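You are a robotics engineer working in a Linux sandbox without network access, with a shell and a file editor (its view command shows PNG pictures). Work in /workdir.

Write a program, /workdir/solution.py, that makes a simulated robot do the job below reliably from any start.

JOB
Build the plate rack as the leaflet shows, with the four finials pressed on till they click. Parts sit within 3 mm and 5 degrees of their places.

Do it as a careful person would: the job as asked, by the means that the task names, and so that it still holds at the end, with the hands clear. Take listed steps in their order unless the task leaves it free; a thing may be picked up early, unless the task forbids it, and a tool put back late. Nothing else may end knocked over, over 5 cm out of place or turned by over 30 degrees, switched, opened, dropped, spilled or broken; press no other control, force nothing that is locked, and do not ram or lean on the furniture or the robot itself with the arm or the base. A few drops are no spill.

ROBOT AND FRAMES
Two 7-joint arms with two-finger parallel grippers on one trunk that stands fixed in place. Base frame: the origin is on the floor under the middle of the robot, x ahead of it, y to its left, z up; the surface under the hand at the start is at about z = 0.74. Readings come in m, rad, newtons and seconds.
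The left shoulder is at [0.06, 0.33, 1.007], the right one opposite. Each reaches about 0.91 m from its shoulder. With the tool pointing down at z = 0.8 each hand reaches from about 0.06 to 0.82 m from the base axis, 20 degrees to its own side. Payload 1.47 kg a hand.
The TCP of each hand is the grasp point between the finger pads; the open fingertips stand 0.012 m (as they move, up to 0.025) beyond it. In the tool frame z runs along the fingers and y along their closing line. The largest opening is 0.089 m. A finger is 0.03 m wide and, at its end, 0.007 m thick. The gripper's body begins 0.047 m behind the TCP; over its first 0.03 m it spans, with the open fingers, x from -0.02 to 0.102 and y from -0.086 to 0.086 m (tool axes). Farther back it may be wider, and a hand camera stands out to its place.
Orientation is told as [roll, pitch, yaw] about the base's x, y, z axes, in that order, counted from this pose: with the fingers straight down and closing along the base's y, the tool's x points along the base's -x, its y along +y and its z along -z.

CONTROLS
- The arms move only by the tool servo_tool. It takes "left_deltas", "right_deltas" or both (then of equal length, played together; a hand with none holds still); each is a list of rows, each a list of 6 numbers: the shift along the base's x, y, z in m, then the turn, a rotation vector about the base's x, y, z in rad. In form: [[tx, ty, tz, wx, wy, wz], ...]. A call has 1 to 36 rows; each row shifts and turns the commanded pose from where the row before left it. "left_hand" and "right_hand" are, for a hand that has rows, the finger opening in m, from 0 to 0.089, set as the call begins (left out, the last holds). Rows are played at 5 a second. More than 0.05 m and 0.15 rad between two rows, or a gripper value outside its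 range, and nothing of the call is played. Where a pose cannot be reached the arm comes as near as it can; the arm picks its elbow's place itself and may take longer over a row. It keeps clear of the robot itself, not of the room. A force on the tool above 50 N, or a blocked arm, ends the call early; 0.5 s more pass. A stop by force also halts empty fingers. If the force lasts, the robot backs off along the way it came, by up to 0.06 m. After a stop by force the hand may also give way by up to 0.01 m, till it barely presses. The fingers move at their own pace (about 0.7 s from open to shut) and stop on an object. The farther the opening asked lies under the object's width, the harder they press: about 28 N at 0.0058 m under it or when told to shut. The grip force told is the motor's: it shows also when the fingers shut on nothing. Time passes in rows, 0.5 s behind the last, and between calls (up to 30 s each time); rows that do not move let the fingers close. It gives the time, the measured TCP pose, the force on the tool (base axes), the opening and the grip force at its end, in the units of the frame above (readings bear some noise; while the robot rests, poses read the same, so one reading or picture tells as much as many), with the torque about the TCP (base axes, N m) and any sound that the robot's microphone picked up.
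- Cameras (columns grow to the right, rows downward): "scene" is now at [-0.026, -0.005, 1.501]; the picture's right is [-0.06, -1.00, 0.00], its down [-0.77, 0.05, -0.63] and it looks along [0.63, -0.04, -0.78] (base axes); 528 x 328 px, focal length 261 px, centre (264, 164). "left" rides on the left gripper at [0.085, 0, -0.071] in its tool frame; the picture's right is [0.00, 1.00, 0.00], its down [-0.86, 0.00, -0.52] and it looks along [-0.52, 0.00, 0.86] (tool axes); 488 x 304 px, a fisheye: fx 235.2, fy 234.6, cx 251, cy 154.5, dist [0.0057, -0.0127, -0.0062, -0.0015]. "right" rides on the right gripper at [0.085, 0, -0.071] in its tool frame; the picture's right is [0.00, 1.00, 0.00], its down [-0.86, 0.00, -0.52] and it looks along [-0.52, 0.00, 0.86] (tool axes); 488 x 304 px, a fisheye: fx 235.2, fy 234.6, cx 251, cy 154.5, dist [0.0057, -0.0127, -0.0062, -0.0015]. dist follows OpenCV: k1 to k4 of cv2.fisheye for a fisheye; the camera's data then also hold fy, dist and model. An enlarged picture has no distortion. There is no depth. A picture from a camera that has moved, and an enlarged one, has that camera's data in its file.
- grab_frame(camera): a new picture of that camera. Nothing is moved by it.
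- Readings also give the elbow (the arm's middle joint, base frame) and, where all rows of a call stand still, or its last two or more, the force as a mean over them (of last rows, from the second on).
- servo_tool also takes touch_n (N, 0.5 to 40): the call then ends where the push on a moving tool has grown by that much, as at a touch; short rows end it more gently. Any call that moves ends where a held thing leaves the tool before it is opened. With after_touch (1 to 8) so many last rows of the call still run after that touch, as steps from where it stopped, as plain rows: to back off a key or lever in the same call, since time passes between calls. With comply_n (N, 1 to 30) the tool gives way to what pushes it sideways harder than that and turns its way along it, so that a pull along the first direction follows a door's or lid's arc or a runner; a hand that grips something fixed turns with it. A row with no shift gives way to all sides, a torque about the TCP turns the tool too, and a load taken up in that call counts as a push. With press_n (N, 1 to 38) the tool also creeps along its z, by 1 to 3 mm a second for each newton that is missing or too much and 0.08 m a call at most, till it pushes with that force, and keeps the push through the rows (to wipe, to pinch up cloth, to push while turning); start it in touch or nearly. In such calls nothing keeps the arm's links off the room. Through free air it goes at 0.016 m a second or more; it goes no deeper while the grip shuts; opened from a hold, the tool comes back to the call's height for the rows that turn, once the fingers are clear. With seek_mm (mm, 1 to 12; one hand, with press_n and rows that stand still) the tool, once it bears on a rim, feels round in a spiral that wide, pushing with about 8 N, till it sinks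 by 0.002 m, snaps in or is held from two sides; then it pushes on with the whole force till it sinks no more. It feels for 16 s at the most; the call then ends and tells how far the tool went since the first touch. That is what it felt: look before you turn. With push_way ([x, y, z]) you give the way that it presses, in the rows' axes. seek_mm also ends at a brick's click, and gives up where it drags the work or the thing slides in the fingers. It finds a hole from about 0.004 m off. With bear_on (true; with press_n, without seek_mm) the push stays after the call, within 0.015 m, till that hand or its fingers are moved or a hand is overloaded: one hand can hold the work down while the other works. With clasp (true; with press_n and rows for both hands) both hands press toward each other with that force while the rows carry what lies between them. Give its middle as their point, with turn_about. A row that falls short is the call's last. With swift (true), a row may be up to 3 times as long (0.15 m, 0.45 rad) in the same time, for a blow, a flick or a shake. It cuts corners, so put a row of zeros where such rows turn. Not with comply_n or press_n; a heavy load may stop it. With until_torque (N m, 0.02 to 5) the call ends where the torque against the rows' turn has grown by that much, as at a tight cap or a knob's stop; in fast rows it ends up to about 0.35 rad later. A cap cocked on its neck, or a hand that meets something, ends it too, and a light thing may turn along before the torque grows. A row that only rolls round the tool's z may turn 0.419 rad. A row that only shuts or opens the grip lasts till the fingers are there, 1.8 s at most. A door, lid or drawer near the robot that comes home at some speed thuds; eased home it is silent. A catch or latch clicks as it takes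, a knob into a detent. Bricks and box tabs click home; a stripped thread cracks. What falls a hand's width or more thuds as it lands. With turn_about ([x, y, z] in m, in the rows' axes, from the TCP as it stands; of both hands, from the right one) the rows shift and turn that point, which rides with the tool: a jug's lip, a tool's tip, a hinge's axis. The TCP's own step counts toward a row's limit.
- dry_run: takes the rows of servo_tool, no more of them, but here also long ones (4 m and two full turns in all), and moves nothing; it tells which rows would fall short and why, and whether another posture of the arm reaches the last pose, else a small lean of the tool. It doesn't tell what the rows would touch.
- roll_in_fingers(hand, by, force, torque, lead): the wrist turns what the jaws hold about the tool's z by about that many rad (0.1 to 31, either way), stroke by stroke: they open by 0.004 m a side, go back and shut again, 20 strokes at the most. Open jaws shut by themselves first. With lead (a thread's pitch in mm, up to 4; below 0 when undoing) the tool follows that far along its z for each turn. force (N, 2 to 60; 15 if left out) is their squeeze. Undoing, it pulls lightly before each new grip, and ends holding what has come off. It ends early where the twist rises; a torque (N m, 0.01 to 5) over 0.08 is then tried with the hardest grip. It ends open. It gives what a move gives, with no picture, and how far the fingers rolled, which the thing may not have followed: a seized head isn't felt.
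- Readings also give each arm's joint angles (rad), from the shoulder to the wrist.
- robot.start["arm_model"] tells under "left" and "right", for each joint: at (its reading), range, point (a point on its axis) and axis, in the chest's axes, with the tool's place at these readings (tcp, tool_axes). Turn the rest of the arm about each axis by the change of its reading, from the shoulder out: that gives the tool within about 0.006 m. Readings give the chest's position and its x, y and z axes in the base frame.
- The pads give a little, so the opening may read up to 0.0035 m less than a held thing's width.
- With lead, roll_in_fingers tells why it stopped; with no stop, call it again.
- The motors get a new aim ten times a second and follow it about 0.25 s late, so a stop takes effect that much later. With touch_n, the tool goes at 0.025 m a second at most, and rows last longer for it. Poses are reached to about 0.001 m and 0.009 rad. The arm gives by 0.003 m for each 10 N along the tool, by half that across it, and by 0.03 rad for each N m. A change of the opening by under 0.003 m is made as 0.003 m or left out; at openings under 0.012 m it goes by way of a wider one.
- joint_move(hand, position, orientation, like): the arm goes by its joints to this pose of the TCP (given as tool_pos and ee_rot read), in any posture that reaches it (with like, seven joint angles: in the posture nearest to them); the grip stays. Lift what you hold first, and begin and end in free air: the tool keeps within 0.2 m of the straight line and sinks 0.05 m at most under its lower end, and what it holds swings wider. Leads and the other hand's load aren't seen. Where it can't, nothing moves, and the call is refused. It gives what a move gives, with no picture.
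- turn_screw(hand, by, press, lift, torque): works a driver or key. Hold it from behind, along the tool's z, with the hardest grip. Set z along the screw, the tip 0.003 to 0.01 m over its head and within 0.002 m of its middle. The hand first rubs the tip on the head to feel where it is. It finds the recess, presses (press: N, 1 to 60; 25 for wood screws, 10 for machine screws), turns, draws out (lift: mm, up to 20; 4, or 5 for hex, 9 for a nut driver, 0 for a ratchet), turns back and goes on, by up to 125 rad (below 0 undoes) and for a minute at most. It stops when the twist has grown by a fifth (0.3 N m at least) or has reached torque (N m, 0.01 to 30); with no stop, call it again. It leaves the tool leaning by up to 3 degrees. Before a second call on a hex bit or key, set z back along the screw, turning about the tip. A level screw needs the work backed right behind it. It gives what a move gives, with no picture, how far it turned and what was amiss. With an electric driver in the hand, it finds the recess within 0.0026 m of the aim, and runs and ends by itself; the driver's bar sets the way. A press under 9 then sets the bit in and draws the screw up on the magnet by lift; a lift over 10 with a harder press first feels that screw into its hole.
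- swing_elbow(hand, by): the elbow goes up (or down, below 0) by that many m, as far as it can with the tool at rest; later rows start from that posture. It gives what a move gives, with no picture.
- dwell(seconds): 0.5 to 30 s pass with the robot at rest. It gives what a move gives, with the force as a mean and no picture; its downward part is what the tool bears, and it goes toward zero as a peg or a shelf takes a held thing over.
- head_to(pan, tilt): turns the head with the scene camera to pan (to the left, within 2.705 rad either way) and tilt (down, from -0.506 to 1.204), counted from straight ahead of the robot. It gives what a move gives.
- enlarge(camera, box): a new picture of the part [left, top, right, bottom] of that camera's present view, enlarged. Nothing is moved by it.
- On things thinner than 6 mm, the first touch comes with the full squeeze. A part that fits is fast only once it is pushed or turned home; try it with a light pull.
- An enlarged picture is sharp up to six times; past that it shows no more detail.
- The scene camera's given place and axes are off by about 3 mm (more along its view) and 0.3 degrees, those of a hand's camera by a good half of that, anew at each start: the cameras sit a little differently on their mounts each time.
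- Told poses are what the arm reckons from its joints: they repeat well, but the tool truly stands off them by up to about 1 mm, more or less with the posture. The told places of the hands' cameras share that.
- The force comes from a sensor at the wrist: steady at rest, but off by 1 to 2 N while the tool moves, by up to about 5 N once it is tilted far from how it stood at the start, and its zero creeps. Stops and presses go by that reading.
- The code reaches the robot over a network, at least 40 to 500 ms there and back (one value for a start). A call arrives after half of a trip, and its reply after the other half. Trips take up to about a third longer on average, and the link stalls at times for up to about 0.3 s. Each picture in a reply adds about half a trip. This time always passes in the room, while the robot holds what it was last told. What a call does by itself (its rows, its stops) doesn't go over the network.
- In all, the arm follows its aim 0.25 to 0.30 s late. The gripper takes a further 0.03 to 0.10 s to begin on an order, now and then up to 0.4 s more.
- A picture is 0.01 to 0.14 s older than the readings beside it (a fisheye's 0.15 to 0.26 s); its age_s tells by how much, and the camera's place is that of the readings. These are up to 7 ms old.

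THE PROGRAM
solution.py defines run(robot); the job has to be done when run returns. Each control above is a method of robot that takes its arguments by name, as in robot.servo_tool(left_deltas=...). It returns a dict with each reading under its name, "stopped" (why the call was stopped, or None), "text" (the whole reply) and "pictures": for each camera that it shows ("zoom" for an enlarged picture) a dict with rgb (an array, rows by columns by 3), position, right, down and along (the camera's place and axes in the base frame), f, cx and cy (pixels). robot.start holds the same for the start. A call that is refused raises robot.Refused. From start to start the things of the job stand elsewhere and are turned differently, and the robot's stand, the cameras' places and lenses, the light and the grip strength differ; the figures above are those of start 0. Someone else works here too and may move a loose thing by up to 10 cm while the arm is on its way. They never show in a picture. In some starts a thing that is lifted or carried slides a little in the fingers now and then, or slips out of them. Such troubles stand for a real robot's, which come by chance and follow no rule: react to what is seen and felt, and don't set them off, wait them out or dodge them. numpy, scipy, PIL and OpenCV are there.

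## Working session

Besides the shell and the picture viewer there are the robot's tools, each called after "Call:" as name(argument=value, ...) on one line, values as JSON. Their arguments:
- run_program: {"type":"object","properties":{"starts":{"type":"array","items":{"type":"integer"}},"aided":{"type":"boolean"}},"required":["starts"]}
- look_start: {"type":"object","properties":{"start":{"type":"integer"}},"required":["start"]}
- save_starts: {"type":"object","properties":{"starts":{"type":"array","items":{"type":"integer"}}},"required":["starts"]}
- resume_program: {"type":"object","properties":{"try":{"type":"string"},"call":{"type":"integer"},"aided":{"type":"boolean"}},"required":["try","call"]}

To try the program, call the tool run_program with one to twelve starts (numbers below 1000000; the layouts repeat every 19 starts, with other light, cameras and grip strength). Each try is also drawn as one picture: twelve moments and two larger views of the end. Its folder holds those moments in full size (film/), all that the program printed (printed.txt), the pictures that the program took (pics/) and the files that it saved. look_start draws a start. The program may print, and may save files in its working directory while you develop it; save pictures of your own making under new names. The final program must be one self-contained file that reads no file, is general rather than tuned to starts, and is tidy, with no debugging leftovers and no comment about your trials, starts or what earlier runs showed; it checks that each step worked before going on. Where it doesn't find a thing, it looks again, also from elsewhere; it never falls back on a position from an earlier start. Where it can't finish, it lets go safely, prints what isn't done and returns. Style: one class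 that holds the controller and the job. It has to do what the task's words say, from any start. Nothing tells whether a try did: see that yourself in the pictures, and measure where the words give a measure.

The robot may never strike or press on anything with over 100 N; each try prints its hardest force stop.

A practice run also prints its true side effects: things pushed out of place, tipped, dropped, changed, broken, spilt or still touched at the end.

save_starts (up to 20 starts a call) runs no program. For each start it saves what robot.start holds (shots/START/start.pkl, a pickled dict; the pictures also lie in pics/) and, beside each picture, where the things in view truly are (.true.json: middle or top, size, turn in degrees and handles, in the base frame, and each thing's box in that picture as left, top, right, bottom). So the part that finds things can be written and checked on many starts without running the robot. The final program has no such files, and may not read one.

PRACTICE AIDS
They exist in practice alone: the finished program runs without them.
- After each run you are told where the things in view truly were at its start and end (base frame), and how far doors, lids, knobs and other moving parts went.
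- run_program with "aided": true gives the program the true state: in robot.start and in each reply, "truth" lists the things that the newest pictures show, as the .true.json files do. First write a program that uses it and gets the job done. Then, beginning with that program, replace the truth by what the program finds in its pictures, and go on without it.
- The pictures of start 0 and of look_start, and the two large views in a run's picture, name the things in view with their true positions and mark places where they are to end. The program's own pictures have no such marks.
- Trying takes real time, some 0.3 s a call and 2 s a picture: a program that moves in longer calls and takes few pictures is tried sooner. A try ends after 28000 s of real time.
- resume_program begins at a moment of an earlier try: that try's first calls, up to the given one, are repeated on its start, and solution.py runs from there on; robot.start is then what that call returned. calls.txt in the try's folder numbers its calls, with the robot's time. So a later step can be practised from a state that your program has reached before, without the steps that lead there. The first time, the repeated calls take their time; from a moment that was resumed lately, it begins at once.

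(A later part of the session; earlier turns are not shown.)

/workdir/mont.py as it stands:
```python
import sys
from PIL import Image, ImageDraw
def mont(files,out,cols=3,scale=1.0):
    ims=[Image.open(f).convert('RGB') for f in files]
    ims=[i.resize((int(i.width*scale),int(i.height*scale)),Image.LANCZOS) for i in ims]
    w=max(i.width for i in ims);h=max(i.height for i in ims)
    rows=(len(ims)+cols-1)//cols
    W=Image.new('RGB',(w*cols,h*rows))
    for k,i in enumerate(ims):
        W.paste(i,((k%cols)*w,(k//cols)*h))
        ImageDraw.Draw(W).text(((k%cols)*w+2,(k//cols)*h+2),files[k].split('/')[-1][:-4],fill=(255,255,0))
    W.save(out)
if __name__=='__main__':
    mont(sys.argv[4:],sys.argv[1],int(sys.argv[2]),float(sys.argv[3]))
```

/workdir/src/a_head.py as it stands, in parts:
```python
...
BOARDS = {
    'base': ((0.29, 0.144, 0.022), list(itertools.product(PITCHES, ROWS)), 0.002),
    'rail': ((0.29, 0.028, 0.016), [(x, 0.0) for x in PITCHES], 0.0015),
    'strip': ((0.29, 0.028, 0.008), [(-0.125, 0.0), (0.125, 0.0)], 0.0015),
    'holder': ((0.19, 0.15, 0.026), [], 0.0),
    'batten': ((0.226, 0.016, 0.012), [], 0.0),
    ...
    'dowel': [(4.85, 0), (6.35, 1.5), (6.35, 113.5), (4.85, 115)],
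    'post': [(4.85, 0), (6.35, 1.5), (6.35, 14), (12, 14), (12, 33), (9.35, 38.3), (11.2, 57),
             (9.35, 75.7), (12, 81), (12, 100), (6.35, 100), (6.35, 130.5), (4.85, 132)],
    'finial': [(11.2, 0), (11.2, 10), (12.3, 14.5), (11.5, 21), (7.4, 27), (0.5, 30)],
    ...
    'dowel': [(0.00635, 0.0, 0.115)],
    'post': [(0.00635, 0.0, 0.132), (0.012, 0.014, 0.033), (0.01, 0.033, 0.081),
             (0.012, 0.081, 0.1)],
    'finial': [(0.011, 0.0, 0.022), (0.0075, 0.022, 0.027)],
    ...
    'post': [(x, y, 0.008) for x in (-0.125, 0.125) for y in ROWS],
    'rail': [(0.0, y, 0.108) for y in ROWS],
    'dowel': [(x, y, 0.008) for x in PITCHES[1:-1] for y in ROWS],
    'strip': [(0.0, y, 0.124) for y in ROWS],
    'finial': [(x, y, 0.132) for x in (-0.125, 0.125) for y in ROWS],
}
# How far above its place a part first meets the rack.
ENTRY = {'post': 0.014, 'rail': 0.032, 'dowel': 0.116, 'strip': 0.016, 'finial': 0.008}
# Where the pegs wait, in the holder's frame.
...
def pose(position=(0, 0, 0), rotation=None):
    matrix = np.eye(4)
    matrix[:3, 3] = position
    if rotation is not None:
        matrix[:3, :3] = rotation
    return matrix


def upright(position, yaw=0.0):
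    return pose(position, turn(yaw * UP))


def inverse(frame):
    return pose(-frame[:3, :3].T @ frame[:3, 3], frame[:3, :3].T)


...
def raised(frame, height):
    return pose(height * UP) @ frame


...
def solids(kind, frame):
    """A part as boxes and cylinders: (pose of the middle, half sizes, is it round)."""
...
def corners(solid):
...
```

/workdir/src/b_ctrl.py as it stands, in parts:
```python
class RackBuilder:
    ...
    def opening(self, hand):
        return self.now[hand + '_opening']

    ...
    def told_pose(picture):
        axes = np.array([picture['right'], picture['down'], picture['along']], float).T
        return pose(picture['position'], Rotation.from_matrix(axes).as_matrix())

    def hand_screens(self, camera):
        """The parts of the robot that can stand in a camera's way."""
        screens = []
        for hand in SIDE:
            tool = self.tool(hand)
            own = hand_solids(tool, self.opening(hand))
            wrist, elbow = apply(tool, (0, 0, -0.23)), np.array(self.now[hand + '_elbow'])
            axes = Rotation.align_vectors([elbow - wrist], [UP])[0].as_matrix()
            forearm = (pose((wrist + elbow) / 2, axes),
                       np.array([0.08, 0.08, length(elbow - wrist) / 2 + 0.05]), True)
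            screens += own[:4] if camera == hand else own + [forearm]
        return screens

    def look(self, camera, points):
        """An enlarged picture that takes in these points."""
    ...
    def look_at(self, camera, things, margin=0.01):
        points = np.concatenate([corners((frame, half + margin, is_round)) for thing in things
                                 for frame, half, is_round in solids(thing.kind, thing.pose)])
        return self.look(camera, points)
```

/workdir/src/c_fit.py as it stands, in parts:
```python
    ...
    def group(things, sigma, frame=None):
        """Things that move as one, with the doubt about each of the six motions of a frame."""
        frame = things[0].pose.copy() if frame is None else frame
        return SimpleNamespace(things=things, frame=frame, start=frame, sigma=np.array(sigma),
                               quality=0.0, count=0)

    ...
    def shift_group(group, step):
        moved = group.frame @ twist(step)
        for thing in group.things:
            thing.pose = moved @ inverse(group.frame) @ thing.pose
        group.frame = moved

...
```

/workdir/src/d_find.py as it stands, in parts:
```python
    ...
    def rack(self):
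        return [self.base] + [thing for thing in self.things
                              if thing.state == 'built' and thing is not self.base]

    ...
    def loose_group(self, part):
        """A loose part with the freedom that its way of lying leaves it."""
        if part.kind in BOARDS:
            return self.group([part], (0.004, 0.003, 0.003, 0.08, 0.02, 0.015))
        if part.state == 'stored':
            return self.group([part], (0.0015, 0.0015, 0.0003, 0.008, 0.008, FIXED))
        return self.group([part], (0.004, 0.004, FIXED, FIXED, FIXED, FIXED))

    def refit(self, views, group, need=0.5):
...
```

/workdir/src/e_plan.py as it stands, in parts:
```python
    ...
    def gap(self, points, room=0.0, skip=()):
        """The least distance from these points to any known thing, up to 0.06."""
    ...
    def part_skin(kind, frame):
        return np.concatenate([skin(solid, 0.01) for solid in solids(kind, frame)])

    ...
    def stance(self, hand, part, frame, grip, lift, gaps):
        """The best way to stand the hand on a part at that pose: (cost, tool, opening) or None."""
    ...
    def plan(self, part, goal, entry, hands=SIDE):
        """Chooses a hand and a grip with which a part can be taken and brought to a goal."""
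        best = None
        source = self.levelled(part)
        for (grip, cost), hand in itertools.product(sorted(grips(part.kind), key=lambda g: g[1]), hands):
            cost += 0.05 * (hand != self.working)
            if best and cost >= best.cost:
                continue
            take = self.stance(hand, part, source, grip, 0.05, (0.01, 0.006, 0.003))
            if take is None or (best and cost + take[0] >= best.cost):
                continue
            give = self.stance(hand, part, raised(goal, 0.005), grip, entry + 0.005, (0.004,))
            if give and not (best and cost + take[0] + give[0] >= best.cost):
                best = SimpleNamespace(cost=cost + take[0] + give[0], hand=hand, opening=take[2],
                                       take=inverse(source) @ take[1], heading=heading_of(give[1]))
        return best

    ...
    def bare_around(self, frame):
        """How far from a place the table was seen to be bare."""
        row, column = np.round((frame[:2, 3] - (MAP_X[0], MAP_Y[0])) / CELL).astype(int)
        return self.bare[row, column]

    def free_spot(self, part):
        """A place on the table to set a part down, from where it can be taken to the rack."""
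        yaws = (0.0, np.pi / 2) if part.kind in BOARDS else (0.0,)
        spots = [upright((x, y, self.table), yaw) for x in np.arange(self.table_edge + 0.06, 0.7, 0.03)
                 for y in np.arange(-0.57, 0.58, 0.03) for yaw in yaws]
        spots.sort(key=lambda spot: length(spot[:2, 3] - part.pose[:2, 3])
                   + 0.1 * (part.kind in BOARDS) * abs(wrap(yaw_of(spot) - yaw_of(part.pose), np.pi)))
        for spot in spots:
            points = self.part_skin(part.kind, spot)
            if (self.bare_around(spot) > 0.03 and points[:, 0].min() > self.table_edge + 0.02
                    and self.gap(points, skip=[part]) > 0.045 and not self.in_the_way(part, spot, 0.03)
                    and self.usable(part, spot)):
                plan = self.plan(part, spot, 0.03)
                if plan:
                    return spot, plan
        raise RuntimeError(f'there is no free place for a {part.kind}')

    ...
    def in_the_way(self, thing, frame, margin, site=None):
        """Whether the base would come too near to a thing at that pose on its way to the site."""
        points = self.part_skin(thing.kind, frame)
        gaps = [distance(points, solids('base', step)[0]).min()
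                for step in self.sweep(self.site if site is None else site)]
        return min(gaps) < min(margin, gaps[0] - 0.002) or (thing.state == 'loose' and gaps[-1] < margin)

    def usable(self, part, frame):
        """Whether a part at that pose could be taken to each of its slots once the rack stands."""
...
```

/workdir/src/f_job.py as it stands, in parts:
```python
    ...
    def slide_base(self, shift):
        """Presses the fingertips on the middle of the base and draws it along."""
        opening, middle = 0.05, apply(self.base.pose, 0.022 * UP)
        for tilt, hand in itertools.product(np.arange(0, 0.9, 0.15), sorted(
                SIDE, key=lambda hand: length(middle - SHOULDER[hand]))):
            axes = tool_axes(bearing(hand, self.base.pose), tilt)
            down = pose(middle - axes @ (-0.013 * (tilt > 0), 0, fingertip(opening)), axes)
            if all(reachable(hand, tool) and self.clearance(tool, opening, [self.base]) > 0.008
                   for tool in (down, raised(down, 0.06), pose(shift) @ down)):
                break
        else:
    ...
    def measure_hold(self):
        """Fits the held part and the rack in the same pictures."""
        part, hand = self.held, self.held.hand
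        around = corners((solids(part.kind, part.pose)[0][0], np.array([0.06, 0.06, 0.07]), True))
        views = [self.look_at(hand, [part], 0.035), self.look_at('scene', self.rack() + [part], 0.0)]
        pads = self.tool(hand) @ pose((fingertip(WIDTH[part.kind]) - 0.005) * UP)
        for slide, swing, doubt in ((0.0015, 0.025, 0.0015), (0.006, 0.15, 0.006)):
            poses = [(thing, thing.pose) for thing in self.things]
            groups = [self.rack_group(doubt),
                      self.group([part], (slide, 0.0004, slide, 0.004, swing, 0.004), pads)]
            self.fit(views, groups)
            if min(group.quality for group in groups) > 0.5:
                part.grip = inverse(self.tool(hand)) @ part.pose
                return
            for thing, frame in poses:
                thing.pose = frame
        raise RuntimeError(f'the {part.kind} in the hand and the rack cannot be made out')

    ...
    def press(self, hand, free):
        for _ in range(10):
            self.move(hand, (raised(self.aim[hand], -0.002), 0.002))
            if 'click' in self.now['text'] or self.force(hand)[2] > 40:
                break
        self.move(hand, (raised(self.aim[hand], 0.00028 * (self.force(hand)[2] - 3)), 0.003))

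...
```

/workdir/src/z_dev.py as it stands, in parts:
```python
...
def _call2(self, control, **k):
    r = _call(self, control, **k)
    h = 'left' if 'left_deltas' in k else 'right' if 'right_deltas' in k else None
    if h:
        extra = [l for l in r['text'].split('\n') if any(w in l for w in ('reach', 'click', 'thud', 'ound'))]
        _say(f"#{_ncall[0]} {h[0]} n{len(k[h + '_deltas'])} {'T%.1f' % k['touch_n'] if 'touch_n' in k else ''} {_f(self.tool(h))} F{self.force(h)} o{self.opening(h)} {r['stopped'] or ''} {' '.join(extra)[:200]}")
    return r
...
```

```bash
    _say(f"fit {tag} " + ' | '.join(f"{g.things[0].kind} q{g.quality:.2f} n{g.count} d{(untwist(inverse(g.start) @ g.frame) * 1000).round(1)}" for g in groups))
    return ms
RackBuilder.fit = _fit2
class _Robot:
    def __init__(s, r): s._r = r; s.start = r.start; s.Refused = r.Refused
    def __getattr__(s, n):
        f = getattr(s._r, n)
        def g(**k):
            _ncall[0] += 1
            r = f(**k)
            return r
        return g
_run = run
def run(robot):
    t = _time.time()
    try: _run(_Robot(robot))
    except Exception:
        _say(_tb.format_exc()); print(_tb.format_exc()[-500:])
    print('real', round(_time.time() - t), 'cpu', round(_time.process_time()))
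EOF
cat > build.py <<'EOF'
import sys
s=''.join(open(f'src/{n}.py').read() for n in ('a_head','b_ctrl','c_fit','d_find','e_plan','f_job'))
if len(sys.argv)>1:
    s+="\n_TRACE='survey calibrate make_room choose_site slide_base pick set_down shift_aside free_spot align insert press add_part recover check_part settle inspect scout erect verify'.split()\n"+open('src/z_dev.py').read()
    for f in sys.argv[2:]: s+=open(f).read()
open('solution.py','w').write(s)
compile(s,'solution.py','exec')
EOF
cat > t5.py <<'EOF'
from vt import *
import pickle
exec(''.join(open(f'src/{n}.py').read() for n in ('a_head','b_ctrl','c_fit','d_find','e_plan','f_job')))
for k in map(int,sys.argv[1:]):
    S=RackBuilder(SimpleNamespace(start=pickle.load(open(f'shots/{k}/start.pkl','rb'))))
    S.hand_screens=lambda c:[]
    vs=[S.view_of('scene',load(f)) for f in [f'data/s{k}/005_scene.png']+sorted(glob.glob(f'data/s{k}/*zoom.png'))]
    top=S.top_view(vs); top.views=vs[1:]; S.map_table(top); S.find_missing(top)
    t=time.time(); S.site=S.choose_site(); t1=time.time()-t
    out=[]
    for part in S.all_of('rail','strip','finial'):
        w=S.in_the_way(part,part.pose,0.018); u=S.usable(part,part.pose)
        if w or not u:
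            try: spot,plan=S.free_spot(part); to=f"{spot[:2,3].round(2)}{plan.hand[0]}{plan.cost:.1f}"
            except RuntimeError: spot=part.pose; to='NONE'
            out.append(f"{part.kind[:3]}{'W' if w else ''}{'' if u else 'U'}{part.pose[:2,3].round(2)}->{to}"); part.pose=spot
    print(k,f'edge {S.table_edge:.2f} nf{len(S.all_of("finial"))}',S.base.pose[:2,3].round(2),'shift',(S.site-S.base.pose)[:2,3].round(3),f'{t1:.0f}s {time.time()-t:.0f}s',' '.join(out),flush=True)
EOF
export OMP_NUM_THREADS=1; python3 build.py dev; (timeout 550 python3 t5.py 0 1 2 3 4 5 6 7 8 > l1.txt 2>&1 & timeout 550 python3 t5.py 9 10 11 12 13 14 15 16 17 18 > l2.txt 2>&1; wait); cat l1.txt l2.txt
```

```text
0 edge 0.30 nf4 [0.69 0.  ] shift [-0.06  0.  ] 0s 7s finU[0.81 0.03]->[ 0.51 -0.03]l0.7
1 edge 0.31 nf4 [0.73 0.14] shift [-0.195 -0.015] 2s 13s finWU[0.62 0.1 ]->[ 0.55 -0.09]l0.1 finWU[0.52 0.15]->[0.4  0.15]l0.1 finWU[0.46 0.23]->[0.4  0.24]l0.1
2 edge 0.21 nf4 [ 0.67 -0.05] shift [-0.045  0.03 ] 0s 5s 
3 edge 0.22 nf4 [ 0.6  -0.08] shift [-0.03   0.015] 0s 7s 
4 edge 0.31 nf4 [0.69 0.11] shift [-0.12  0.  ] 1s 13s finWU[0.58 0.04]->[0.46 0.09]l0.1 finWU[0.49 0.22]->[0.46 0.21]l0.1
5 edge 0.26 nf4 [0.69 0.11] shift [-0.135 -0.03 ] 1s 15s finWU[0.52 0.02]->[0.44 0.03]l0.1 finWU[0.52 0.16]->[0.38 0.15]l0.1
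6 edge 0.21 nf4 [0.7  0.13] shift [-0.105 -0.06 ] 1s 13s finWU[ 0.6  -0.06]->[ 0.45 -0.06]l0.1 finWU[0.57 0.17]->[0.48 0.09]l0.1
7 edge 0.21 nf4 [0.61 0.07] shift [-0.03   0.015] 0s 3s 
8 edge 0.21 nf4 [0.64 0.03] shift [-0.015 -0.015] 0s 0s 
9 edge 0.35 nf4 [0.75 0.11] shift [-0.195  0.   ] 1s 13s finWU[ 0.59 -0.01]->[ 0.56 -0.09]l0.1 finWU[0.54 0.02]->[0.44 0.03]l0.1 finWU[0.52 0.2 ]->[0.44 0.18]l0.1
10 edge 0.31 nf4 [0.7  0.14] shift [-0.15  -0.045] 1s 16s finWU[0.57 0.  ]->[0.46 0.  ]l0.1 finWU[0.51 0.2 ]->[0.49 0.27]l0.1 finWU[0.49 0.14]->[0.43 0.15]l0.1
11 edge 0.26 nf3 [0.71 0.16] shift [-0.165 -0.045] 0s 3s finWU[0.56 0.28]->[0.41 0.27]l0.1
12 edge 0.25 nf4 [ 0.71 -0.02] shift [-0.165 -0.06 ] 1s 11s finWU[0.55 0.06]->[0.46 0.12]l0.1 finWU[ 0.52 -0.07]->[ 0.43 -0.12]l0.1
13 edge 0.22 nf4 [0.63 0.11] shift [-0.06  -0.015] 0s 8s finWU[0.49 0.18]->[0.43 0.18]l0.1 finWU[0.48 0.01]->[0.43 0.  ]l0.1
14 edge 0.26 nf4 [ 0.73 -0.04] shift [-0.12   0.015] 0s 8s finU[0.58 0.16]->[0.5  0.15]l0.3 finWU[ 0.58 -0.09]->[ 0.47 -0.09]l0.1
15 edge 0.21 nf4 [0.62 0.11] shift [-0.105  0.045] 2s 20s finWU[0.52 0.31]->[0.42 0.36]r0.7 finWU[0.5  0.24]->[0.39 0.24]l0.1 finWU[0.46 0.07]->[0.39 0.06]l0.1 finWU[0.49 0.12]->[0.39 0.15]l0.1
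16 edge 0.30 nf4 [0.68 0.09] shift [-0.135  0.03 ] 2s 6s raiW[ 0.52 -0.08]->[ 0.42 -0.12]l0.1 finWU[0.64 0.27]->[0.51 0.33]l1.3
17 edge 0.26 nf4 [ 0.71 -0.  ] shift [-0.105  0.   ] 0s 6s finWU[ 0.52 -0.01]->[0.5  0.03]l0.1
18 edge 0.30 nf4 [0.75 0.11] shift [-0.225  0.   ] 1s 21s finWU[0.58 0.22]->[0.48 0.3 ]l0.1 finWU[0.6  0.12]->[0.42 0.03]l0.1 finWU[ 0.56 -0.03]->[ 0.45 -0.06]l0.2 finWU[0.5  0.13]->[0.39 0.12]l0.1
```

Call:
run_program(starts=[8])

```text
start 8: the program ran to its end; ended at 350 s after 151 calls; force stops 0; side effects: none; picture: runs/009_start8/film.png
truly, at the start (base frame, m): plate rack base middle [0.634, 0.025, 0.751], turned -96.0 degrees; corner post middle [0.603, 0.369, 0.818], turned -90.0 degrees; corner post middle [0.603, 0.323, 0.818], turned -90.0 degrees; corner post middle [0.603, 0.277, 0.818], turned -90.0 degrees; corner post middle [0.603, 0.231, 0.818], turned -90.0 degrees; dowel middle [0.555, 0.369, 0.804], turned -90.0 degrees; dowel middle [0.555, 0.323, 0.804], turned -90.0 degrees; dowel middle [0.555, 0.277, 0.804], turned -90.0 degrees; dowel middle [0.555, 0.231, 0.804], turned -90.0 degrees; dowel middle [0.507, 0.369, 0.804], turned -90.0 degrees; dowel middle [0.507, 0.323, 0.804], turned -90.0 degrees; dowel middle [0.507, 0.277, 0.804], turned -90.0 degrees; dowel middle [0.507, 0.231, 0.804], turned -90.0 degrees; drilled top rail middle [0.584, -0.216, 0.76], turned -6.0 degrees; walnut cap strip middle [0.612, -0.335, 0.756], turned 3.0 degrees; drilled top rail middle [0.615, -0.281, 0.76], turned 0.0 degrees
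truly, at the end (base frame, m): plate rack base middle [0.629, 0.027, 0.751], turned -94.0 degrees; corner post middle [0.589, 0.155, 0.814], turned -113.0 degrees; corner post middle [0.57, -0.094, 0.814], turned -129.0 degrees; corner post middle [0.689, 0.148, 0.814], turned -100.0 degrees; corner post middle [0.67, -0.101, 0.814], turned -115.0 degrees; dowel middle [0.555, 0.369, 0.804], turned -90.0 degrees; dowel middle [0.555, 0.323, 0.804], turned -90.0 degrees; dowel middle [0.555, 0.277, 0.804], turned -90.0 degrees; dowel middle [0.555, 0.231, 0.804], turned -90.0 degrees; dowel middle [0.507, 0.369, 0.804], turned -90.0 degrees; dowel middle [0.507, 0.323, 0.804], turned -90.0 degrees; dowel middle [0.507, 0.277, 0.804], turned -90.0 degrees; dowel middle [0.507, 0.231, 0.804], turned -90.0 degrees; drilled top rail middle [0.579, 0.03, 0.855], turned 86.0 degrees; walnut cap strip middle [0.612, -0.335, 0.756], turned 3.0 degrees; drilled top rail middle [0.679, 0.023, 0.855], turned 86.0 degrees
solution.py:1472: RuntimeWarning: invalid value encountered in arccos
  if a[2, 2] < -0.05: return f"[{p} h{np.degrees(heading_of(a)):.1f} t{np.degrees(np.arccos(-a[2,2])):.1f}]"
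Trouble: there is no free place for a dowel.
Trouble: there is no free place for a dowel.
Trouble: there is no free place for a dowel.
Trouble: there is no free place for a dowel.
^^^^
  File "solution.py", line 1483, in new
    try: r = old(self, *a, **k)
             ~~~^^^^^^^^^^^^^^^
  File "solution.py", line 1312, in shift_aside
    spot, plan = self.free_spot(part)
                 ~~~~~~~~~~~~~~^^^^^^
  File "solution.py", line 1483, in new
    try: r = old(self, *a, **k)
             ~~~^^^^^^^^^^^^^^^
  File "solution.py", line 1092, in free_spot
    raise RuntimeError(f'there is no free place for a {part.kind}')
RuntimeError: there is no free place for a dowel

real 1076 cpu 771
```

```bash
cd /workdir; wc -l src/*; ls runs/009_start8 | head -8; cut -c1-230 runs/009_start8/trace.txt | grep -v "^ *fit  " | head -150
```

```text
  355 src/a_head.py
  171 src/b_ctrl.py
  170 src/c_fit.py
  248 src/d_find.py
  203 src/e_plan.py
  307 src/f_job.py
   80 src/z_dev.py
 1534 total
calls.txt
film
film.png
ov001.jpg
ov002.jpg
ov003.jpg
ov004.jpg
ov005.jpg
survey  t=10
  things base@[0.6361 0.0253 0.7400 y84.1 l0.0] holder@[0.5569 0.3001 0.7400 y-90.0 l0.0] rail@[0.5874 -0.2156 0.7481 y174.4 l0.6] rail@[0.6179 -0.2808 0.7485 y-0.0 l0.1] strip@[0.6145 -0.3348 0.7482 y2.9 l0.8] strip@[0.6190 -0.39
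calibrate  t=10
  fit ov001 base q1.00 n306 d[-0.1  0.  -0.   0.  -0.   0.2]
  #13 r n20  [0.6747 0.0067 0.9365 h-25.5 t5.4] F[-0.3  0.5  0.7] o0.0888  
  fit ov002 base q1.00 n301 d[-0.4  3.2  0.5  2.1 -0.1  3.5]
  #15 r n11  [0.6541 0.0382 0.9403 h32.2 t11.2] F[0.  0.5 0.3] o0.0888  
  fit ov003 base q0.98 n301 d[-0.   0.4  0.6  1.2  1.6 -0.3]
  #17 r n11  [0.6329 0.0667 0.9372 h89.1 t5.4] F[1.  0.  0.2] o0.0888  
  fit ov004 base q1.00 n264 d[-0.3  0.6 -0.2 -0.   3.6  0.4]
  #19 r n21  [0.2493 -0.5601 1.0496 h-28.3 t0.3] F[ 0.5 -0.2 -0.1] o0.0888  
  #20 l n20  [0.6355 -0.0175 0.9368 h-85.5 t5.5] F[ 0.3 -0.1  0. ] o0.0888  
  fit ov005 base q0.99 n264 d[ 1.5 -1.9 -3.7 -1.7 -0.5 -1.3]
  #22 l n10  [0.6718 0.0057 0.9327 h-28.2 t5.4] F[-0.3  0.  -0.5] o0.0888  
  fit ov006 base q1.00 n301 d[-0.9  1.6  0.2 -2.7 -2.  -0.8]
  #24 l n10  [0.6699 0.0452 0.9326 h29.1 t5.5] F[-0.1  0.   0. ] o0.0888  
  fit ov007 base q0.99 n301 d[-2.1 -0.1  0.1 -1.7 -2.7  1. ]
  things base@[0.6330 0.0244 0.7396 y84.2 l0.0]
  table 0.7396 mounts {'scene': [0.3, 0.5, -1.6, -1.0, 0.6, -0.9], 'left': [0.4, -0.2, -2.7, 0.0, 0.1, -0.2], 'right': [0.8, -0.4, 1.2, 0.5, 0.3, 0.4]}
survey  t=50
  #26 l n19  [0.2506 0.5605 1.0500 h28.5 t0.2] F[-0.1  0.  -0.1] o0.0888  
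  things base@[0.6342 0.0244 0.7396 y84.1 l0.0] holder@[0.5548 0.2993 0.7396 y-90.0 l0.0] rail@[0.6162 -0.2812 0.7484 y0.0 l0.2] rail@[0.5862 -0.2178 0.7472 y174.4 l0.4] strip@[0.6132 -0.3362 0.7479 y3.0 l0.6] strip@[0.6191 -0.402
make_room  t=55
  choose_site  t=55
    =[0.6192 0.0244 0.7396 y84.1 l0.0]
  slide_base [-0.015  0.     0.   ] t=55
    #34 l n20  [0.6334 0.0237 0.8443 h-28.1 t0.2] F[-0.3  0.2  0. ] o0.0499  
    fit ov008 base q0.99 n248 d[ 0.2  1.4  0.  -0.   0.   1.6]
    #36 l n19 T4.0 [0.6342 0.0244 0.7841 h-28.0 t0.2] F[-0.2  0.   0.3] o0.0499 stopped in row 19 (left hand): the force on the tool changed by as much as was asked; the commanded pose now lies on the row's line, as far along as t
    #37 l n3  [0.6344 0.0243 0.7839 h-28.0 t0.0] F[-4.8  2.9  9.7] o0.0504  
    #38 l n2  [0.6353 0.0233 0.7848 h-28.0 t0.2] F[-4.9  2.  13.8] o0.0451  
    #39 l n1  [0.6354 0.0228 0.7825 h-28.0 t0.2] F[-4.2  2.2 15.6] o0.0544  
    #40 l n3  [0.6260 0.0237 0.7844 h-28.1 t1.1] F[-0.6  1.3  2.6] o0.0483 stopped in row 3 (left hand): the held thing left the tool; the commanded pose is now the measured one 
    #41 l n4  [0.6257 0.0234 0.7962 h-28.0 t1.0] F[-0.2  0.   0. ] o0.0512  
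    #42 l n4  [0.6258 0.0232 0.8562 h-28.0 t1.0] F[-0.3  0.2  0.1] o0.0512  
    fit ov009 base q1.00 n556 d[  2.9 -10.5   0.    0.    0.   25.8]
add_part post t=87
  pick post@[0.6028 0.2303 0.7516 y-90.0 l0.0] [0.6691 -0.1019 0.7476 y85.7 l0.0] 0.0140 plan(left c=0.01 o=0.033 take=[-0.0007 -0.0039 0.1364 h79.6 t20.1] h=-0.62) t=87
    #45 l n10  [0.5988 0.2318 0.9373 h-10.3 t20.2] F[ 0.1 -0.4 -0.3] o0.0333  
    check_part left post@[0.6028 0.2303 0.7516 y-90.0 l0.0] t=91
      fit ov010 post q0.86 n115 d[ 0.2 -0.9  0.1 -1.7 -1.3  0. ]
    #47 l n1  [0.5983 0.2312 0.9277 h-10.3 t20.2] F[ 0.2 -0.2 -0.4] o0.0333  
    #48 l n11 T3.5 [0.5981 0.2309 0.8872 h-10.3 t20.2] F[-0.1 -0.1 -0.3] o0.0333  
    #49 l n1  [0.5980 0.2309 0.8871 h-10.3 t20.1] F[-0.2  0.  -0.1] o0.0125  
    #50 l n5  [0.5982 0.2310 0.9224 h-10.3 t20.2] F[ 0.3 -0.7 -0.8] o0.0125  
    =plan(left c=0.01 o=0.033 take=[-0.0007 -0.0039 0.1364 h79.6 t20.1] h=-0.62)
  insert (-0.1250,-0.0500,0.0080) -0.6168 t=98
    align (-0.1250,-0.0500,0.0080) -0.6168 t=98
      #51 l n13  [0.6661 -0.0989 0.9104 h-35.2 t20.4] F[ 0.2 -0.4 -0.6] o0.0125  
      fit ov011 base q0.96 n428 d[ 0.4 -0.3 -0.   0.  -0.  -0. ] | post q0.71 n125 d[-0.1  0.3 -0.3  4.3  0.7  1.5]
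      #54 l n3  [0.6668 -0.0982 0.9047 h-35.2 t20.6] F[ 0.3 -0.4 -0.7] o0.0125  
      =[0.6661 -0.0976 0.8828 h-35.2 t20.6]
    #55 l n15 T5.0 [0.6667 -0.0973 0.8828 h-35.3 t20.7] F[-0.9 -0.3  4.1] o0.0125  
    #56 l n1  [0.6666 -0.0973 0.8828 h-35.2 t20.6] F[ 0.  -0.4 -0.3] o0.0211  
    #57 l n6  [0.6666 -0.0973 0.9243 h-35.2 t20.6] F[ 0.3 -0.5 -0.3] o0.0216  
add_part post t=112
  pick post@[0.6028 0.2763 0.7516 y-90.0 l0.0] [0.6882 0.1478 0.7476 y85.7 l0.0] 0.0140 plan(left c=0.00 o=0.033 take=[-0.0004 -0.0039 0.1364 h84.3 t20.1] h=-0.28) t=112
    #58 l n12  [0.5995 0.2773 0.9363 h-5.7 t20.4] F[ 0.2 -0.6 -0.4] o0.0323  
    #59 l n3  [0.5989 0.2759 0.9384 h-5.3 t19.9] F[ 0.1 -0.4 -0.4] o0.0323  
    check_part left post@[0.6028 0.2763 0.7516 y-90.0 l0.0] t=116
      fit ov012 post q0.88 n116 d[-0.1 -1.  -0.  -3.   0.  -0. ]
    #61 l n2  [0.5984 0.2759 0.9284 h-5.3 t19.8] F[ 0.1 -0.5 -0.3] o0.0323  
    #62 l n11 T3.5 [0.5987 0.2761 0.8883 h-5.3 t19.9] F[ 0.1 -0.4 -0.3] o0.0323  
    #63 l n1  [0.5986 0.2761 0.8884 h-5.3 t19.9] F[ 0.  -0.4 -0.3] o0.0128  
    #64 l n5  [0.5983 0.2761 0.9231 h-5.3 t19.9] F[ 0.3 -0.4 -0.8] o0.0128  
    =plan(left c=0.00 o=0.033 take=[-0.0004 -0.0039 0.1364 h84.3 t20.1] h=-0.28)
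  insert (0.1250,-0.0500,0.0080) -0.2823 t=124
    align (0.1250,-0.0500,0.0080) -0.2823 t=124
      #65 l n8  [0.6852 0.1478 0.9125 h-16.1 t19.8] F[ 0.2 -0.3 -0.7] o0.0128  
      fit ov013 base q0.97 n506 d[-0.5  0.6 -0.  -0.   0.   0.1] | post q0.72 n128 d[ 0.9  0.  -1.   2.8 -5.5  1. ]
      #68 l n3  [0.6840 0.1482 0.9060 h-16.0 t20.4] F[ 0.2 -0.5 -0.5] o0.0128  
      =[0.6837 0.1493 0.8831 h-16.0 t20.4]
    #69 l n15 T5.0 [0.6847 0.1493 0.8842 h-16.0 t20.4] F[ 0.  -0.5  0.2] o0.0128 stopped in row 15 (left hand): the force on the tool changed by as much as was asked; the commanded pose now lies on the row's line, as far along as 
    #70 l n1  [0.6836 0.1491 0.8841 h-16.0 t20.4] F[ 0.2 -0.7 -0.6] o0.0211  
    #71 l n6  [0.6840 0.1490 0.9288 h-15.9 t20.3] F[ 0.  -0.2 -0.5] o0.0211  
add_part post t=137
  pick post@[0.6028 0.3223 0.7516 y-90.0 l0.0] [0.5691 -0.0945 0.7476 y85.7 l0.0] 0.0140 plan(left c=0.00 o=0.033 take=[-0.0001 -0.0039 0.1364 h89.2 t20.1] h=-0.69) t=137
    #72 l n7  [0.5986 0.3220 0.9383 h-0.7 t19.7] F[ 0.2 -0.4 -0.3] o0.0323  
    check_part left post@[0.6028 0.3223 0.7516 y-90.0 l0.0] t=139
      fit ov014 post q0.90 n117 d[ 0.2 -0.9  0.  -1.1 -0.4  0. ]
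    #74 l n2  [0.5981 0.3218 0.9279 h-0.7 t19.6] F[-0.1 -0.3 -0.4] o0.0323  
    #75 l n11 T3.5 [0.5982 0.3220 0.8875 h-0.7 t19.6] F[ 0.1 -0.2 -0.3] o0.0323  
    #76 l n1  [0.5982 0.3221 0.8876 h-0.7 t19.6] F[ 0.   0.  -0.2] o0.0128  
    #77 l n5  [0.5982 0.3214 0.9226 h-0.7 t19.6] F[ 0.  -0.4 -0.7] o0.0128  
    =plan(left c=0.00 o=0.033 take=[-0.0001 -0.0039 0.1364 h89.2 t20.1] h=-0.69)
  insert (-0.1250,0.0500,0.0080) -0.6950 t=147
    align (-0.1250,0.0500,0.0080) -0.6950 t=147
      #78 l n15  [0.5663 -0.0933 0.9109 h-39.5 t19.4] F[ 0.3 -0.2 -0.8] o0.0128  
      fit ov015 base q0.92 n453 d[ 0.4 -0.3 -0.  -0.   0.   0.4] | post q0.74 n125 d[ 0.9  0.2 -0.7  5.   0.4  1.7]
      #81 l n3  [0.5663 -0.0922 0.9054 h-39.5 t19.7] F[ 0.  -0.2 -0.6] o0.0128  
      =[0.5665 -0.0907 0.8826 h-39.5 t19.7]
    #82 l n15 T5.0 [0.5668 -0.0913 0.8835 h-39.5 t19.7] F[ 0.4 -0.5 -0.1] o0.0128 stopped in row 15 (left hand): the force on the tool changed by as much as was asked; the commanded pose now lies on the row's line, as far along as
    #83 l n1  [0.5667 -0.0913 0.8834 h-39.5 t19.7] F[ 0.  -0.3 -0.5] o0.0211  
    #84 l n6  [0.5664 -0.0915 0.9287 h-39.5 t19.8] F[ 0.2 -0.5 -0.5] o0.0211  
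add_part post t=160
  pick post@[0.6028 0.3683 0.7516 y-90.0 l0.0] [0.5881 0.1551 0.7476 y85.7 l0.0] 0.0140 plan(left c=0.00 o=0.033 take=[0.0003 -0.0039 0.1364 h94.0 t20.1] h=-0.32) t=160
    #85 l n14  [0.5987 0.3674 0.9382 h4.1 t20.0] F[ 0.2 -0.4 -0.4] o0.0323  
    check_part left post@[0.6028 0.3683 0.7516 y-90.0 l0.0] t=164
      fit ov016 post q0.86 n114 d[ 0.3 -1.   0.  -1.7 -0.9  0. ]
    #87 l n2  [0.5978 0.3671 0.9277 h4.1 t20.0] F[ 0.3 -0.1 -0.2] o0.0323  
    #88 l n11 T3.5 [0.5980 0.3669 0.8874 h4.1 t20.0] F[ 0.2 -0.2  0. ] o0.0323  
    #89 l n1  [0.5978 0.3671 0.8872 h4.1 t20.0] F[-0.1  0.3  0.1] o0.0128  
    #90 l n5  [0.5976 0.3662 0.9229 h4.1 t20.0] F[ 0.2 -0.1 -0.7] o0.0128  
    #91 l n3  [0.5986 0.3684 0.9226 h4.1 t20.0] F[ 0.2 -0.2 -0.5] o0.0128  
    =plan(left c=0.00 o=0.033 take=[0.0003 -0.0039 0.1364 h94.0 t20.1] h=-0.32)
  insert (0.1250,0.0500,0.0080) -0.3198 t=173
    align (0.1250,0.0500,0.0080) -0.3198 t=173
      #92 l n10  [0.5842 0.1569 0.9113 h-18.0 t19.9] F[ 0.2 -0.3 -0.5] o0.0128  
      fit ov017 base q0.91 n550 d[-0.3  0.3 -0.  -0.  -0.   0.3] | post q0.71 n124 d[ 1.   0.2 -0.4  3.5 -6.3  1.2]
      #95 l n3  [0.5831 0.1572 0.9048 h-18.1 t20.1] F[ 0.7 -0.2 -0.7] o0.0128  
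      =[0.5839 0.1571 0.8824 h-18.1 t20.1]
    #96 l n15 T5.0 [0.5845 0.1577 0.8831 h-18.0 t20.1] F[0.1 0.  0.2] o0.0128 stopped in row 15 (left hand): the force on the tool changed by as much as was asked; the commanded pose now lies on the row's line, as far along as the
    #97 l n1  [0.5845 0.1577 0.8831 h-18.1 t20.1] F[ 0.2  0.2 -0.3] o0.0211  
    #98 l n6  [0.5844 0.1578 0.9282 h-18.0 t20.1] F[ 0.3 -0.2 -0.2] o0.0211  
add_part rail t=186
  pick rail@[0.6162 -0.2812 0.7484 y0.0 l0.2] [0.6783 0.0228 0.8476 y85.7 l0.2] 0.0320 plan(right c=0.30 o=0.048 take=[-0.0600 -0.0000 0.0282 h-0.0 tnan] h=1.50) t=186
    #99 l n16  [0.2507 0.5608 1.0495 h28.8 t0.2] F[0.2 0.2 0.1] o0.0211  
    #100 r n14  [0.5549 -0.2820 0.8261 h0.4 t0.2] F[ 0.4 -0.1 -0.4] o0.0477  
    check_part right rail@[0.6162 -0.2812 0.7484 y0.0 l0.2] t=194
      fit ov018 rail q0.94 n246 d[-1.4  0.1  2.7 -1.5  1.8  0. ]
    #103 r n1  [0.5541 -0.2823 0.8192 h0.4 t0.2] F[ 0.6  0.2 -0.3] o0.0477  
    #104 r n11 T3.5 [0.5542 -0.2817 0.7785 h0.4 t0.2] F[0.1 0.2 0. ] o0.0477  
    #105 r n1  [0.5542 -0.2817 0.7787 h0.4 t0.2] F[ 0.1  0.3 -0.2] o0.028  
    #106 r n5  [0.5537 -0.2819 0.8136 h0.4 t0.3] F[ 0.1  0.1 -0.8] o0.028  
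    =plan(right c=0.30 o=0.048 take=[-0.0600 -0.0000 0.0282 h-0.0 tnan] h=1.50)
  insert (0.0000,-0.0500,0.1080) 1.4965 t=202
    align (0.0000,-0.0500,0.1080) 1.4965 t=202
      #107 r n18  [0.6729 -0.0386 0.9206 h86.1 t0.4] F[ 0.3  0.2 -0.8] o0.028  
      fit ov019 base q0.88 n724 d[ 0.4  0.2 -0.  -0.   0.  -0.3] | rail q0.90 n348 d[-0.  -0.  -0.2  1.4 -1.1  1.2]
      #110 r n3  [0.6726 -0.0380 0.9155 h86.1 t0.6] F[ 0.4 -0.2 -1.2] o0.028  
      =[0.6741 -0.0372 0.8753 h86.1 t0.6]
    #111 r n16 T5.0 [0.6738 -0.0381 0.8739 h86.0 t0.3] F[1.  0.3 2.2] o0.028  
    #112 r n1  [0.6738 -0.0377 0.8714 h86.0 t0.3] F[ 0.3  0.1 -0.3] o0.0371  
    #113 r n6  [0.6731 -0.0383 0.9165 h86.0 t0.3] F[ 0.4  0.6 -0.2] o0.0371  
    #114 r n3  [0.6745 -0.0372 0.9173 h86.0 t0.4] F[ 0.6  0.3 -0.2] o0.0371  
add_part rail t=217
  pick rail@[0.5862 -0.2178 0.7472 y174.4 l0.4] [0.5784 0.0306 0.8476 y85.7 l1.1] 0.0320 plan(right c=0.00 o=0.048 take=[0.0300 -0.0000 0.0282 h180.0 t0.0] h=1.50) t=217
    #115 r n19  [0.5554 -0.2148 0.8252 h-5.4 t0.3] F[ 0.5  0.  -0.4] o0.048  
    check_part right rail@[0.5862 -0.2178 0.7472 y174.4 l0.4] t=222
      fit ov020 rail q0.99 n271 d[ 2.7 -1.5  4.  -1.1 -4.8  1.2]
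    #118 r n1  [0.5540 -0.2131 0.8196 h-5.5 t0.4] F[0.2 0.2 0. ] o0.048  
    #119 r n11 T3.5 [0.5534 -0.2132 0.7791 h-5.4 t0.3] F[ 0.8  0.  -0.4] o0.048  
    #120 r n1  [0.5535 -0.2132 0.7793 h-5.4 t0.3] F[ 0.9  0.1 -0.2] o0.028  
    #121 r n5  [0.5529 -0.2133 0.8141 h-5.4 t0.4] F[ 0.3  0.4 -1.1] o0.028  
    =plan(right c=0.00 o=0.048 take=[0.0300 -0.0000 0.0282 h180.0 t0.0] h=1.50)
  insert (0.0000,0.0500,0.1080) 1.4963 t=230
    align (0.0000,0.0500,0.1080) 1.4963 t=230
      #122 r n19  [0.5759 -0.0001 0.9216 h85.8 t0.9] F[ 0.1 -0.1 -1. ] o0.028  
      fit ov021 base q0.73 n763 d[ 0.2  0.2 -0.  -0.  -0.   3.5] | rail q0.96 n364 d[ 0.9 -0.1 -0.1 -0.6 -0.4  0.4]
      #125 r n3  [0.5761 -0.0010 0.9156 h85.8 t0.9] F[ 0.2  0.1 -0.8] o0.028  
```

```bash
cd /workdir && python3 mont.py m.png 2 0.85 runs/009_start8/ov0{11,18,19,21}.jpg runs/009_start8/ov010.jpg runs/009_start8/ov008.jpg
```

```text
(no output)
```

View /workdir/m.png

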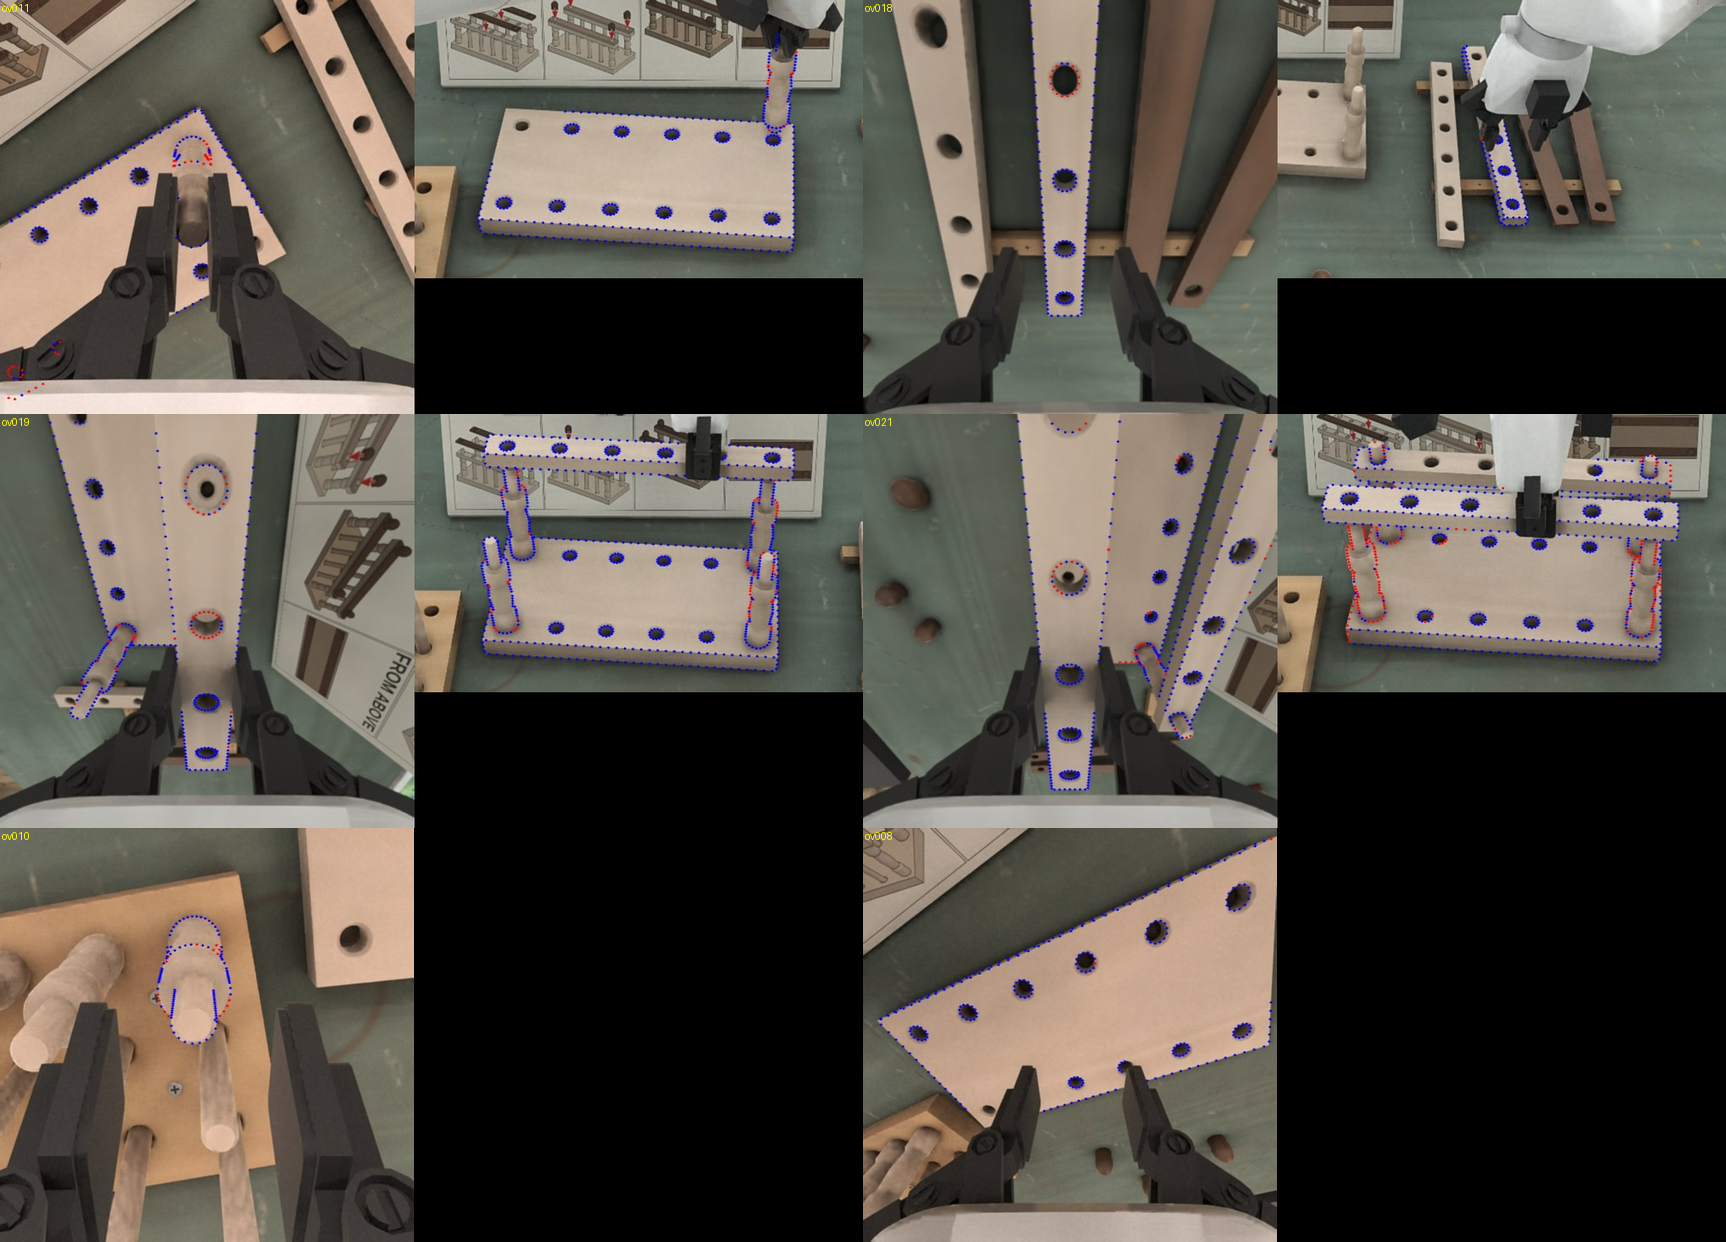

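```bash
cd /workdir && cat > rep.py <<'EOF'
def rep(f,*pairs):
    p=f'/workdir/src/{f}.py'; s=open(p).read()
    for a,b in zip(pairs[::2],pairs[1::2]):
        assert s.count(a)==1,(f,s.count(a),a)
        s=s.replace(a,b)
    open(p,'w').write(s)
def cut(f,start,end,new):
    p=f'/workdir/src/{f}.py'; s=open(p).read()
    a=s.index(start); b=s.index(end,a+1) if end else len(s)
    open(p,'w').write(s[:a]+new+s[b:])
EOF
python3 - <<'EOF'
from rep import *
rep('a_head',"""    return pose(-frame[:3, :3].T @ frame[:3, 3], frame[:3, :3].T)""","""    return np.linalg.inv(frame)""",
"(9.35, 38.3), (11.2, 57),\n             (9.35, 75.7), (12, 81), (12, 100), (6.35, 100),","(9.35, 38), (11.2, 56.5),\n             (9.35, 75), (12, 80), (12, 99), (6.35, 99),",
"(0.01, 0.033, 0.081),\n             (0.012, 0.081, 0.1)]","(0.01, 0.033, 0.08),\n             (0.012, 0.08, 0.099)]",
"(0.0, y, 0.108)","(0.0, y, 0.107)","(0.0, y, 0.124)","(0.0, y, 0.123)","(x, y, 0.132) for","(x, y, 0.131) for",
"ENTRY = {'post': 0.014, 'rail': 0.032, 'dowel': 0.116, 'strip': 0.016, 'finial': 0.008}","ENTRY = {'post': 0.014, 'rail': 0.033, 'dowel': 0.115, 'strip': 0.017, 'finial': 0.009}",
"""    if rotation is not None:
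        matrix[:3, :3] = rotation
    return matrix
""","""    if rotation is not None:
        matrix[:3, :3] = rotation
    return matrix


def squared(frame):
    \"\"\"The pose with rounding errors taken out of its axes.\"\"\"
    return pose(frame[:3, 3], Rotation.from_matrix(frame[:3, :3]).as_matrix())
""")
rep('c_fit',"thing.pose = moved @ inverse(group.frame) @ thing.pose","thing.pose = squared(moved @ inverse(group.frame) @ thing.pose)")
rep('b_ctrl',"""        return pose(picture['position'], Rotation.from_matrix(axes).as_matrix())""","""        return squared(pose(picture['position'], axes))""",
"""            screens += own[:4] if camera == hand else own + [forearm]""","""            knuckles = [(tool @ pose((0, s * (0.025 + self.opening(hand) / 2), -0.035)),
                         np.array([0.02, 0.022, 0.025]), False) for s in (1, -1)]
            screens += knuckles + (own[:5] if camera == hand else own + [forearm])""")
rep('d_find',"(0.004, 0.003, 0.003, 0.08, 0.02, 0.015)","(0.006, 0.003, 0.006, 0.08, 0.03, 0.015)")
rep('e_plan',"give = self.stance(hand, part, raised(goal, 0.005), grip, entry + 0.005, (0.004,))",
"""early = 0.019 if part.kind == 'dowel' else 0.005
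            give = self.stance(hand, part, raised(goal, early), grip, entry + 0.012 - early, (0.004,))""",
"""        for spot in spots:
            points = self.part_skin(part.kind, spot)
            if (self.bare_around(spot) > 0.03 and points[:, 0].min() > self.table_edge + 0.02
                    and self.gap(points, skip=[part]) > 0.045 and not self.in_the_way(part, spot, 0.03)
                    and self.usable(part, spot)):
                plan = self.plan(part, spot, 0.03)
                if plan:
                    return spot, plan
""","""
        def is_free(spot):
            points = self.part_skin(part.kind, spot)
            return (self.bare_around(spot) > 0.03 and points[:, 0].min() > self.table_edge + 0.02
                    and self.gap(points, skip=[part]) > 0.045 and not self.in_the_way(part, spot, 0.05))

        for spot in itertools.islice(filter(is_free, spots), 40):
            plan = self.plan(part, spot, 0.03)
            if plan and self.usable(part, spot):
                return spot, plan
""")
rep('f_job',"opening, middle = 0.05,","opening, middle = 0.089,",
"""        around = corners((solids(part.kind, part.pose)[0][0], np.array([0.06, 0.06, 0.07]), True))
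        views = [self.look_at(hand, [part], 0.035), self.look_at('scene', self.rack() + [part], 0.0)]
""","""        if part.kind in BOARDS:
            close = self.look_at(hand, [part])
        else:
            close = self.look(hand, corners((part.pose, np.array([0.06, 0.06, 0.001]), True)))
        views = [close, self.look_at('scene', self.rack() + [part], 0.0)]
""",
"""            if 'click' in self.now['text'] or""","""            print(self.now['text'][:150], self.now.keys())
            if 'click' in self.now['text'] or""")
rep('z_dev',"np.arccos(-a[2,2])","np.arccos(min(1,-a[2,2]))","""{r['stopped'] or ''} {' '""","""{(r['stopped'] or '').replace('stopped in row','STOP').replace(' hand): the force on the tool changed by as much as was asked','touch').split(';')[0]} {' '""")
EOF
python3 build.py dev
```

```text
(no output)
```

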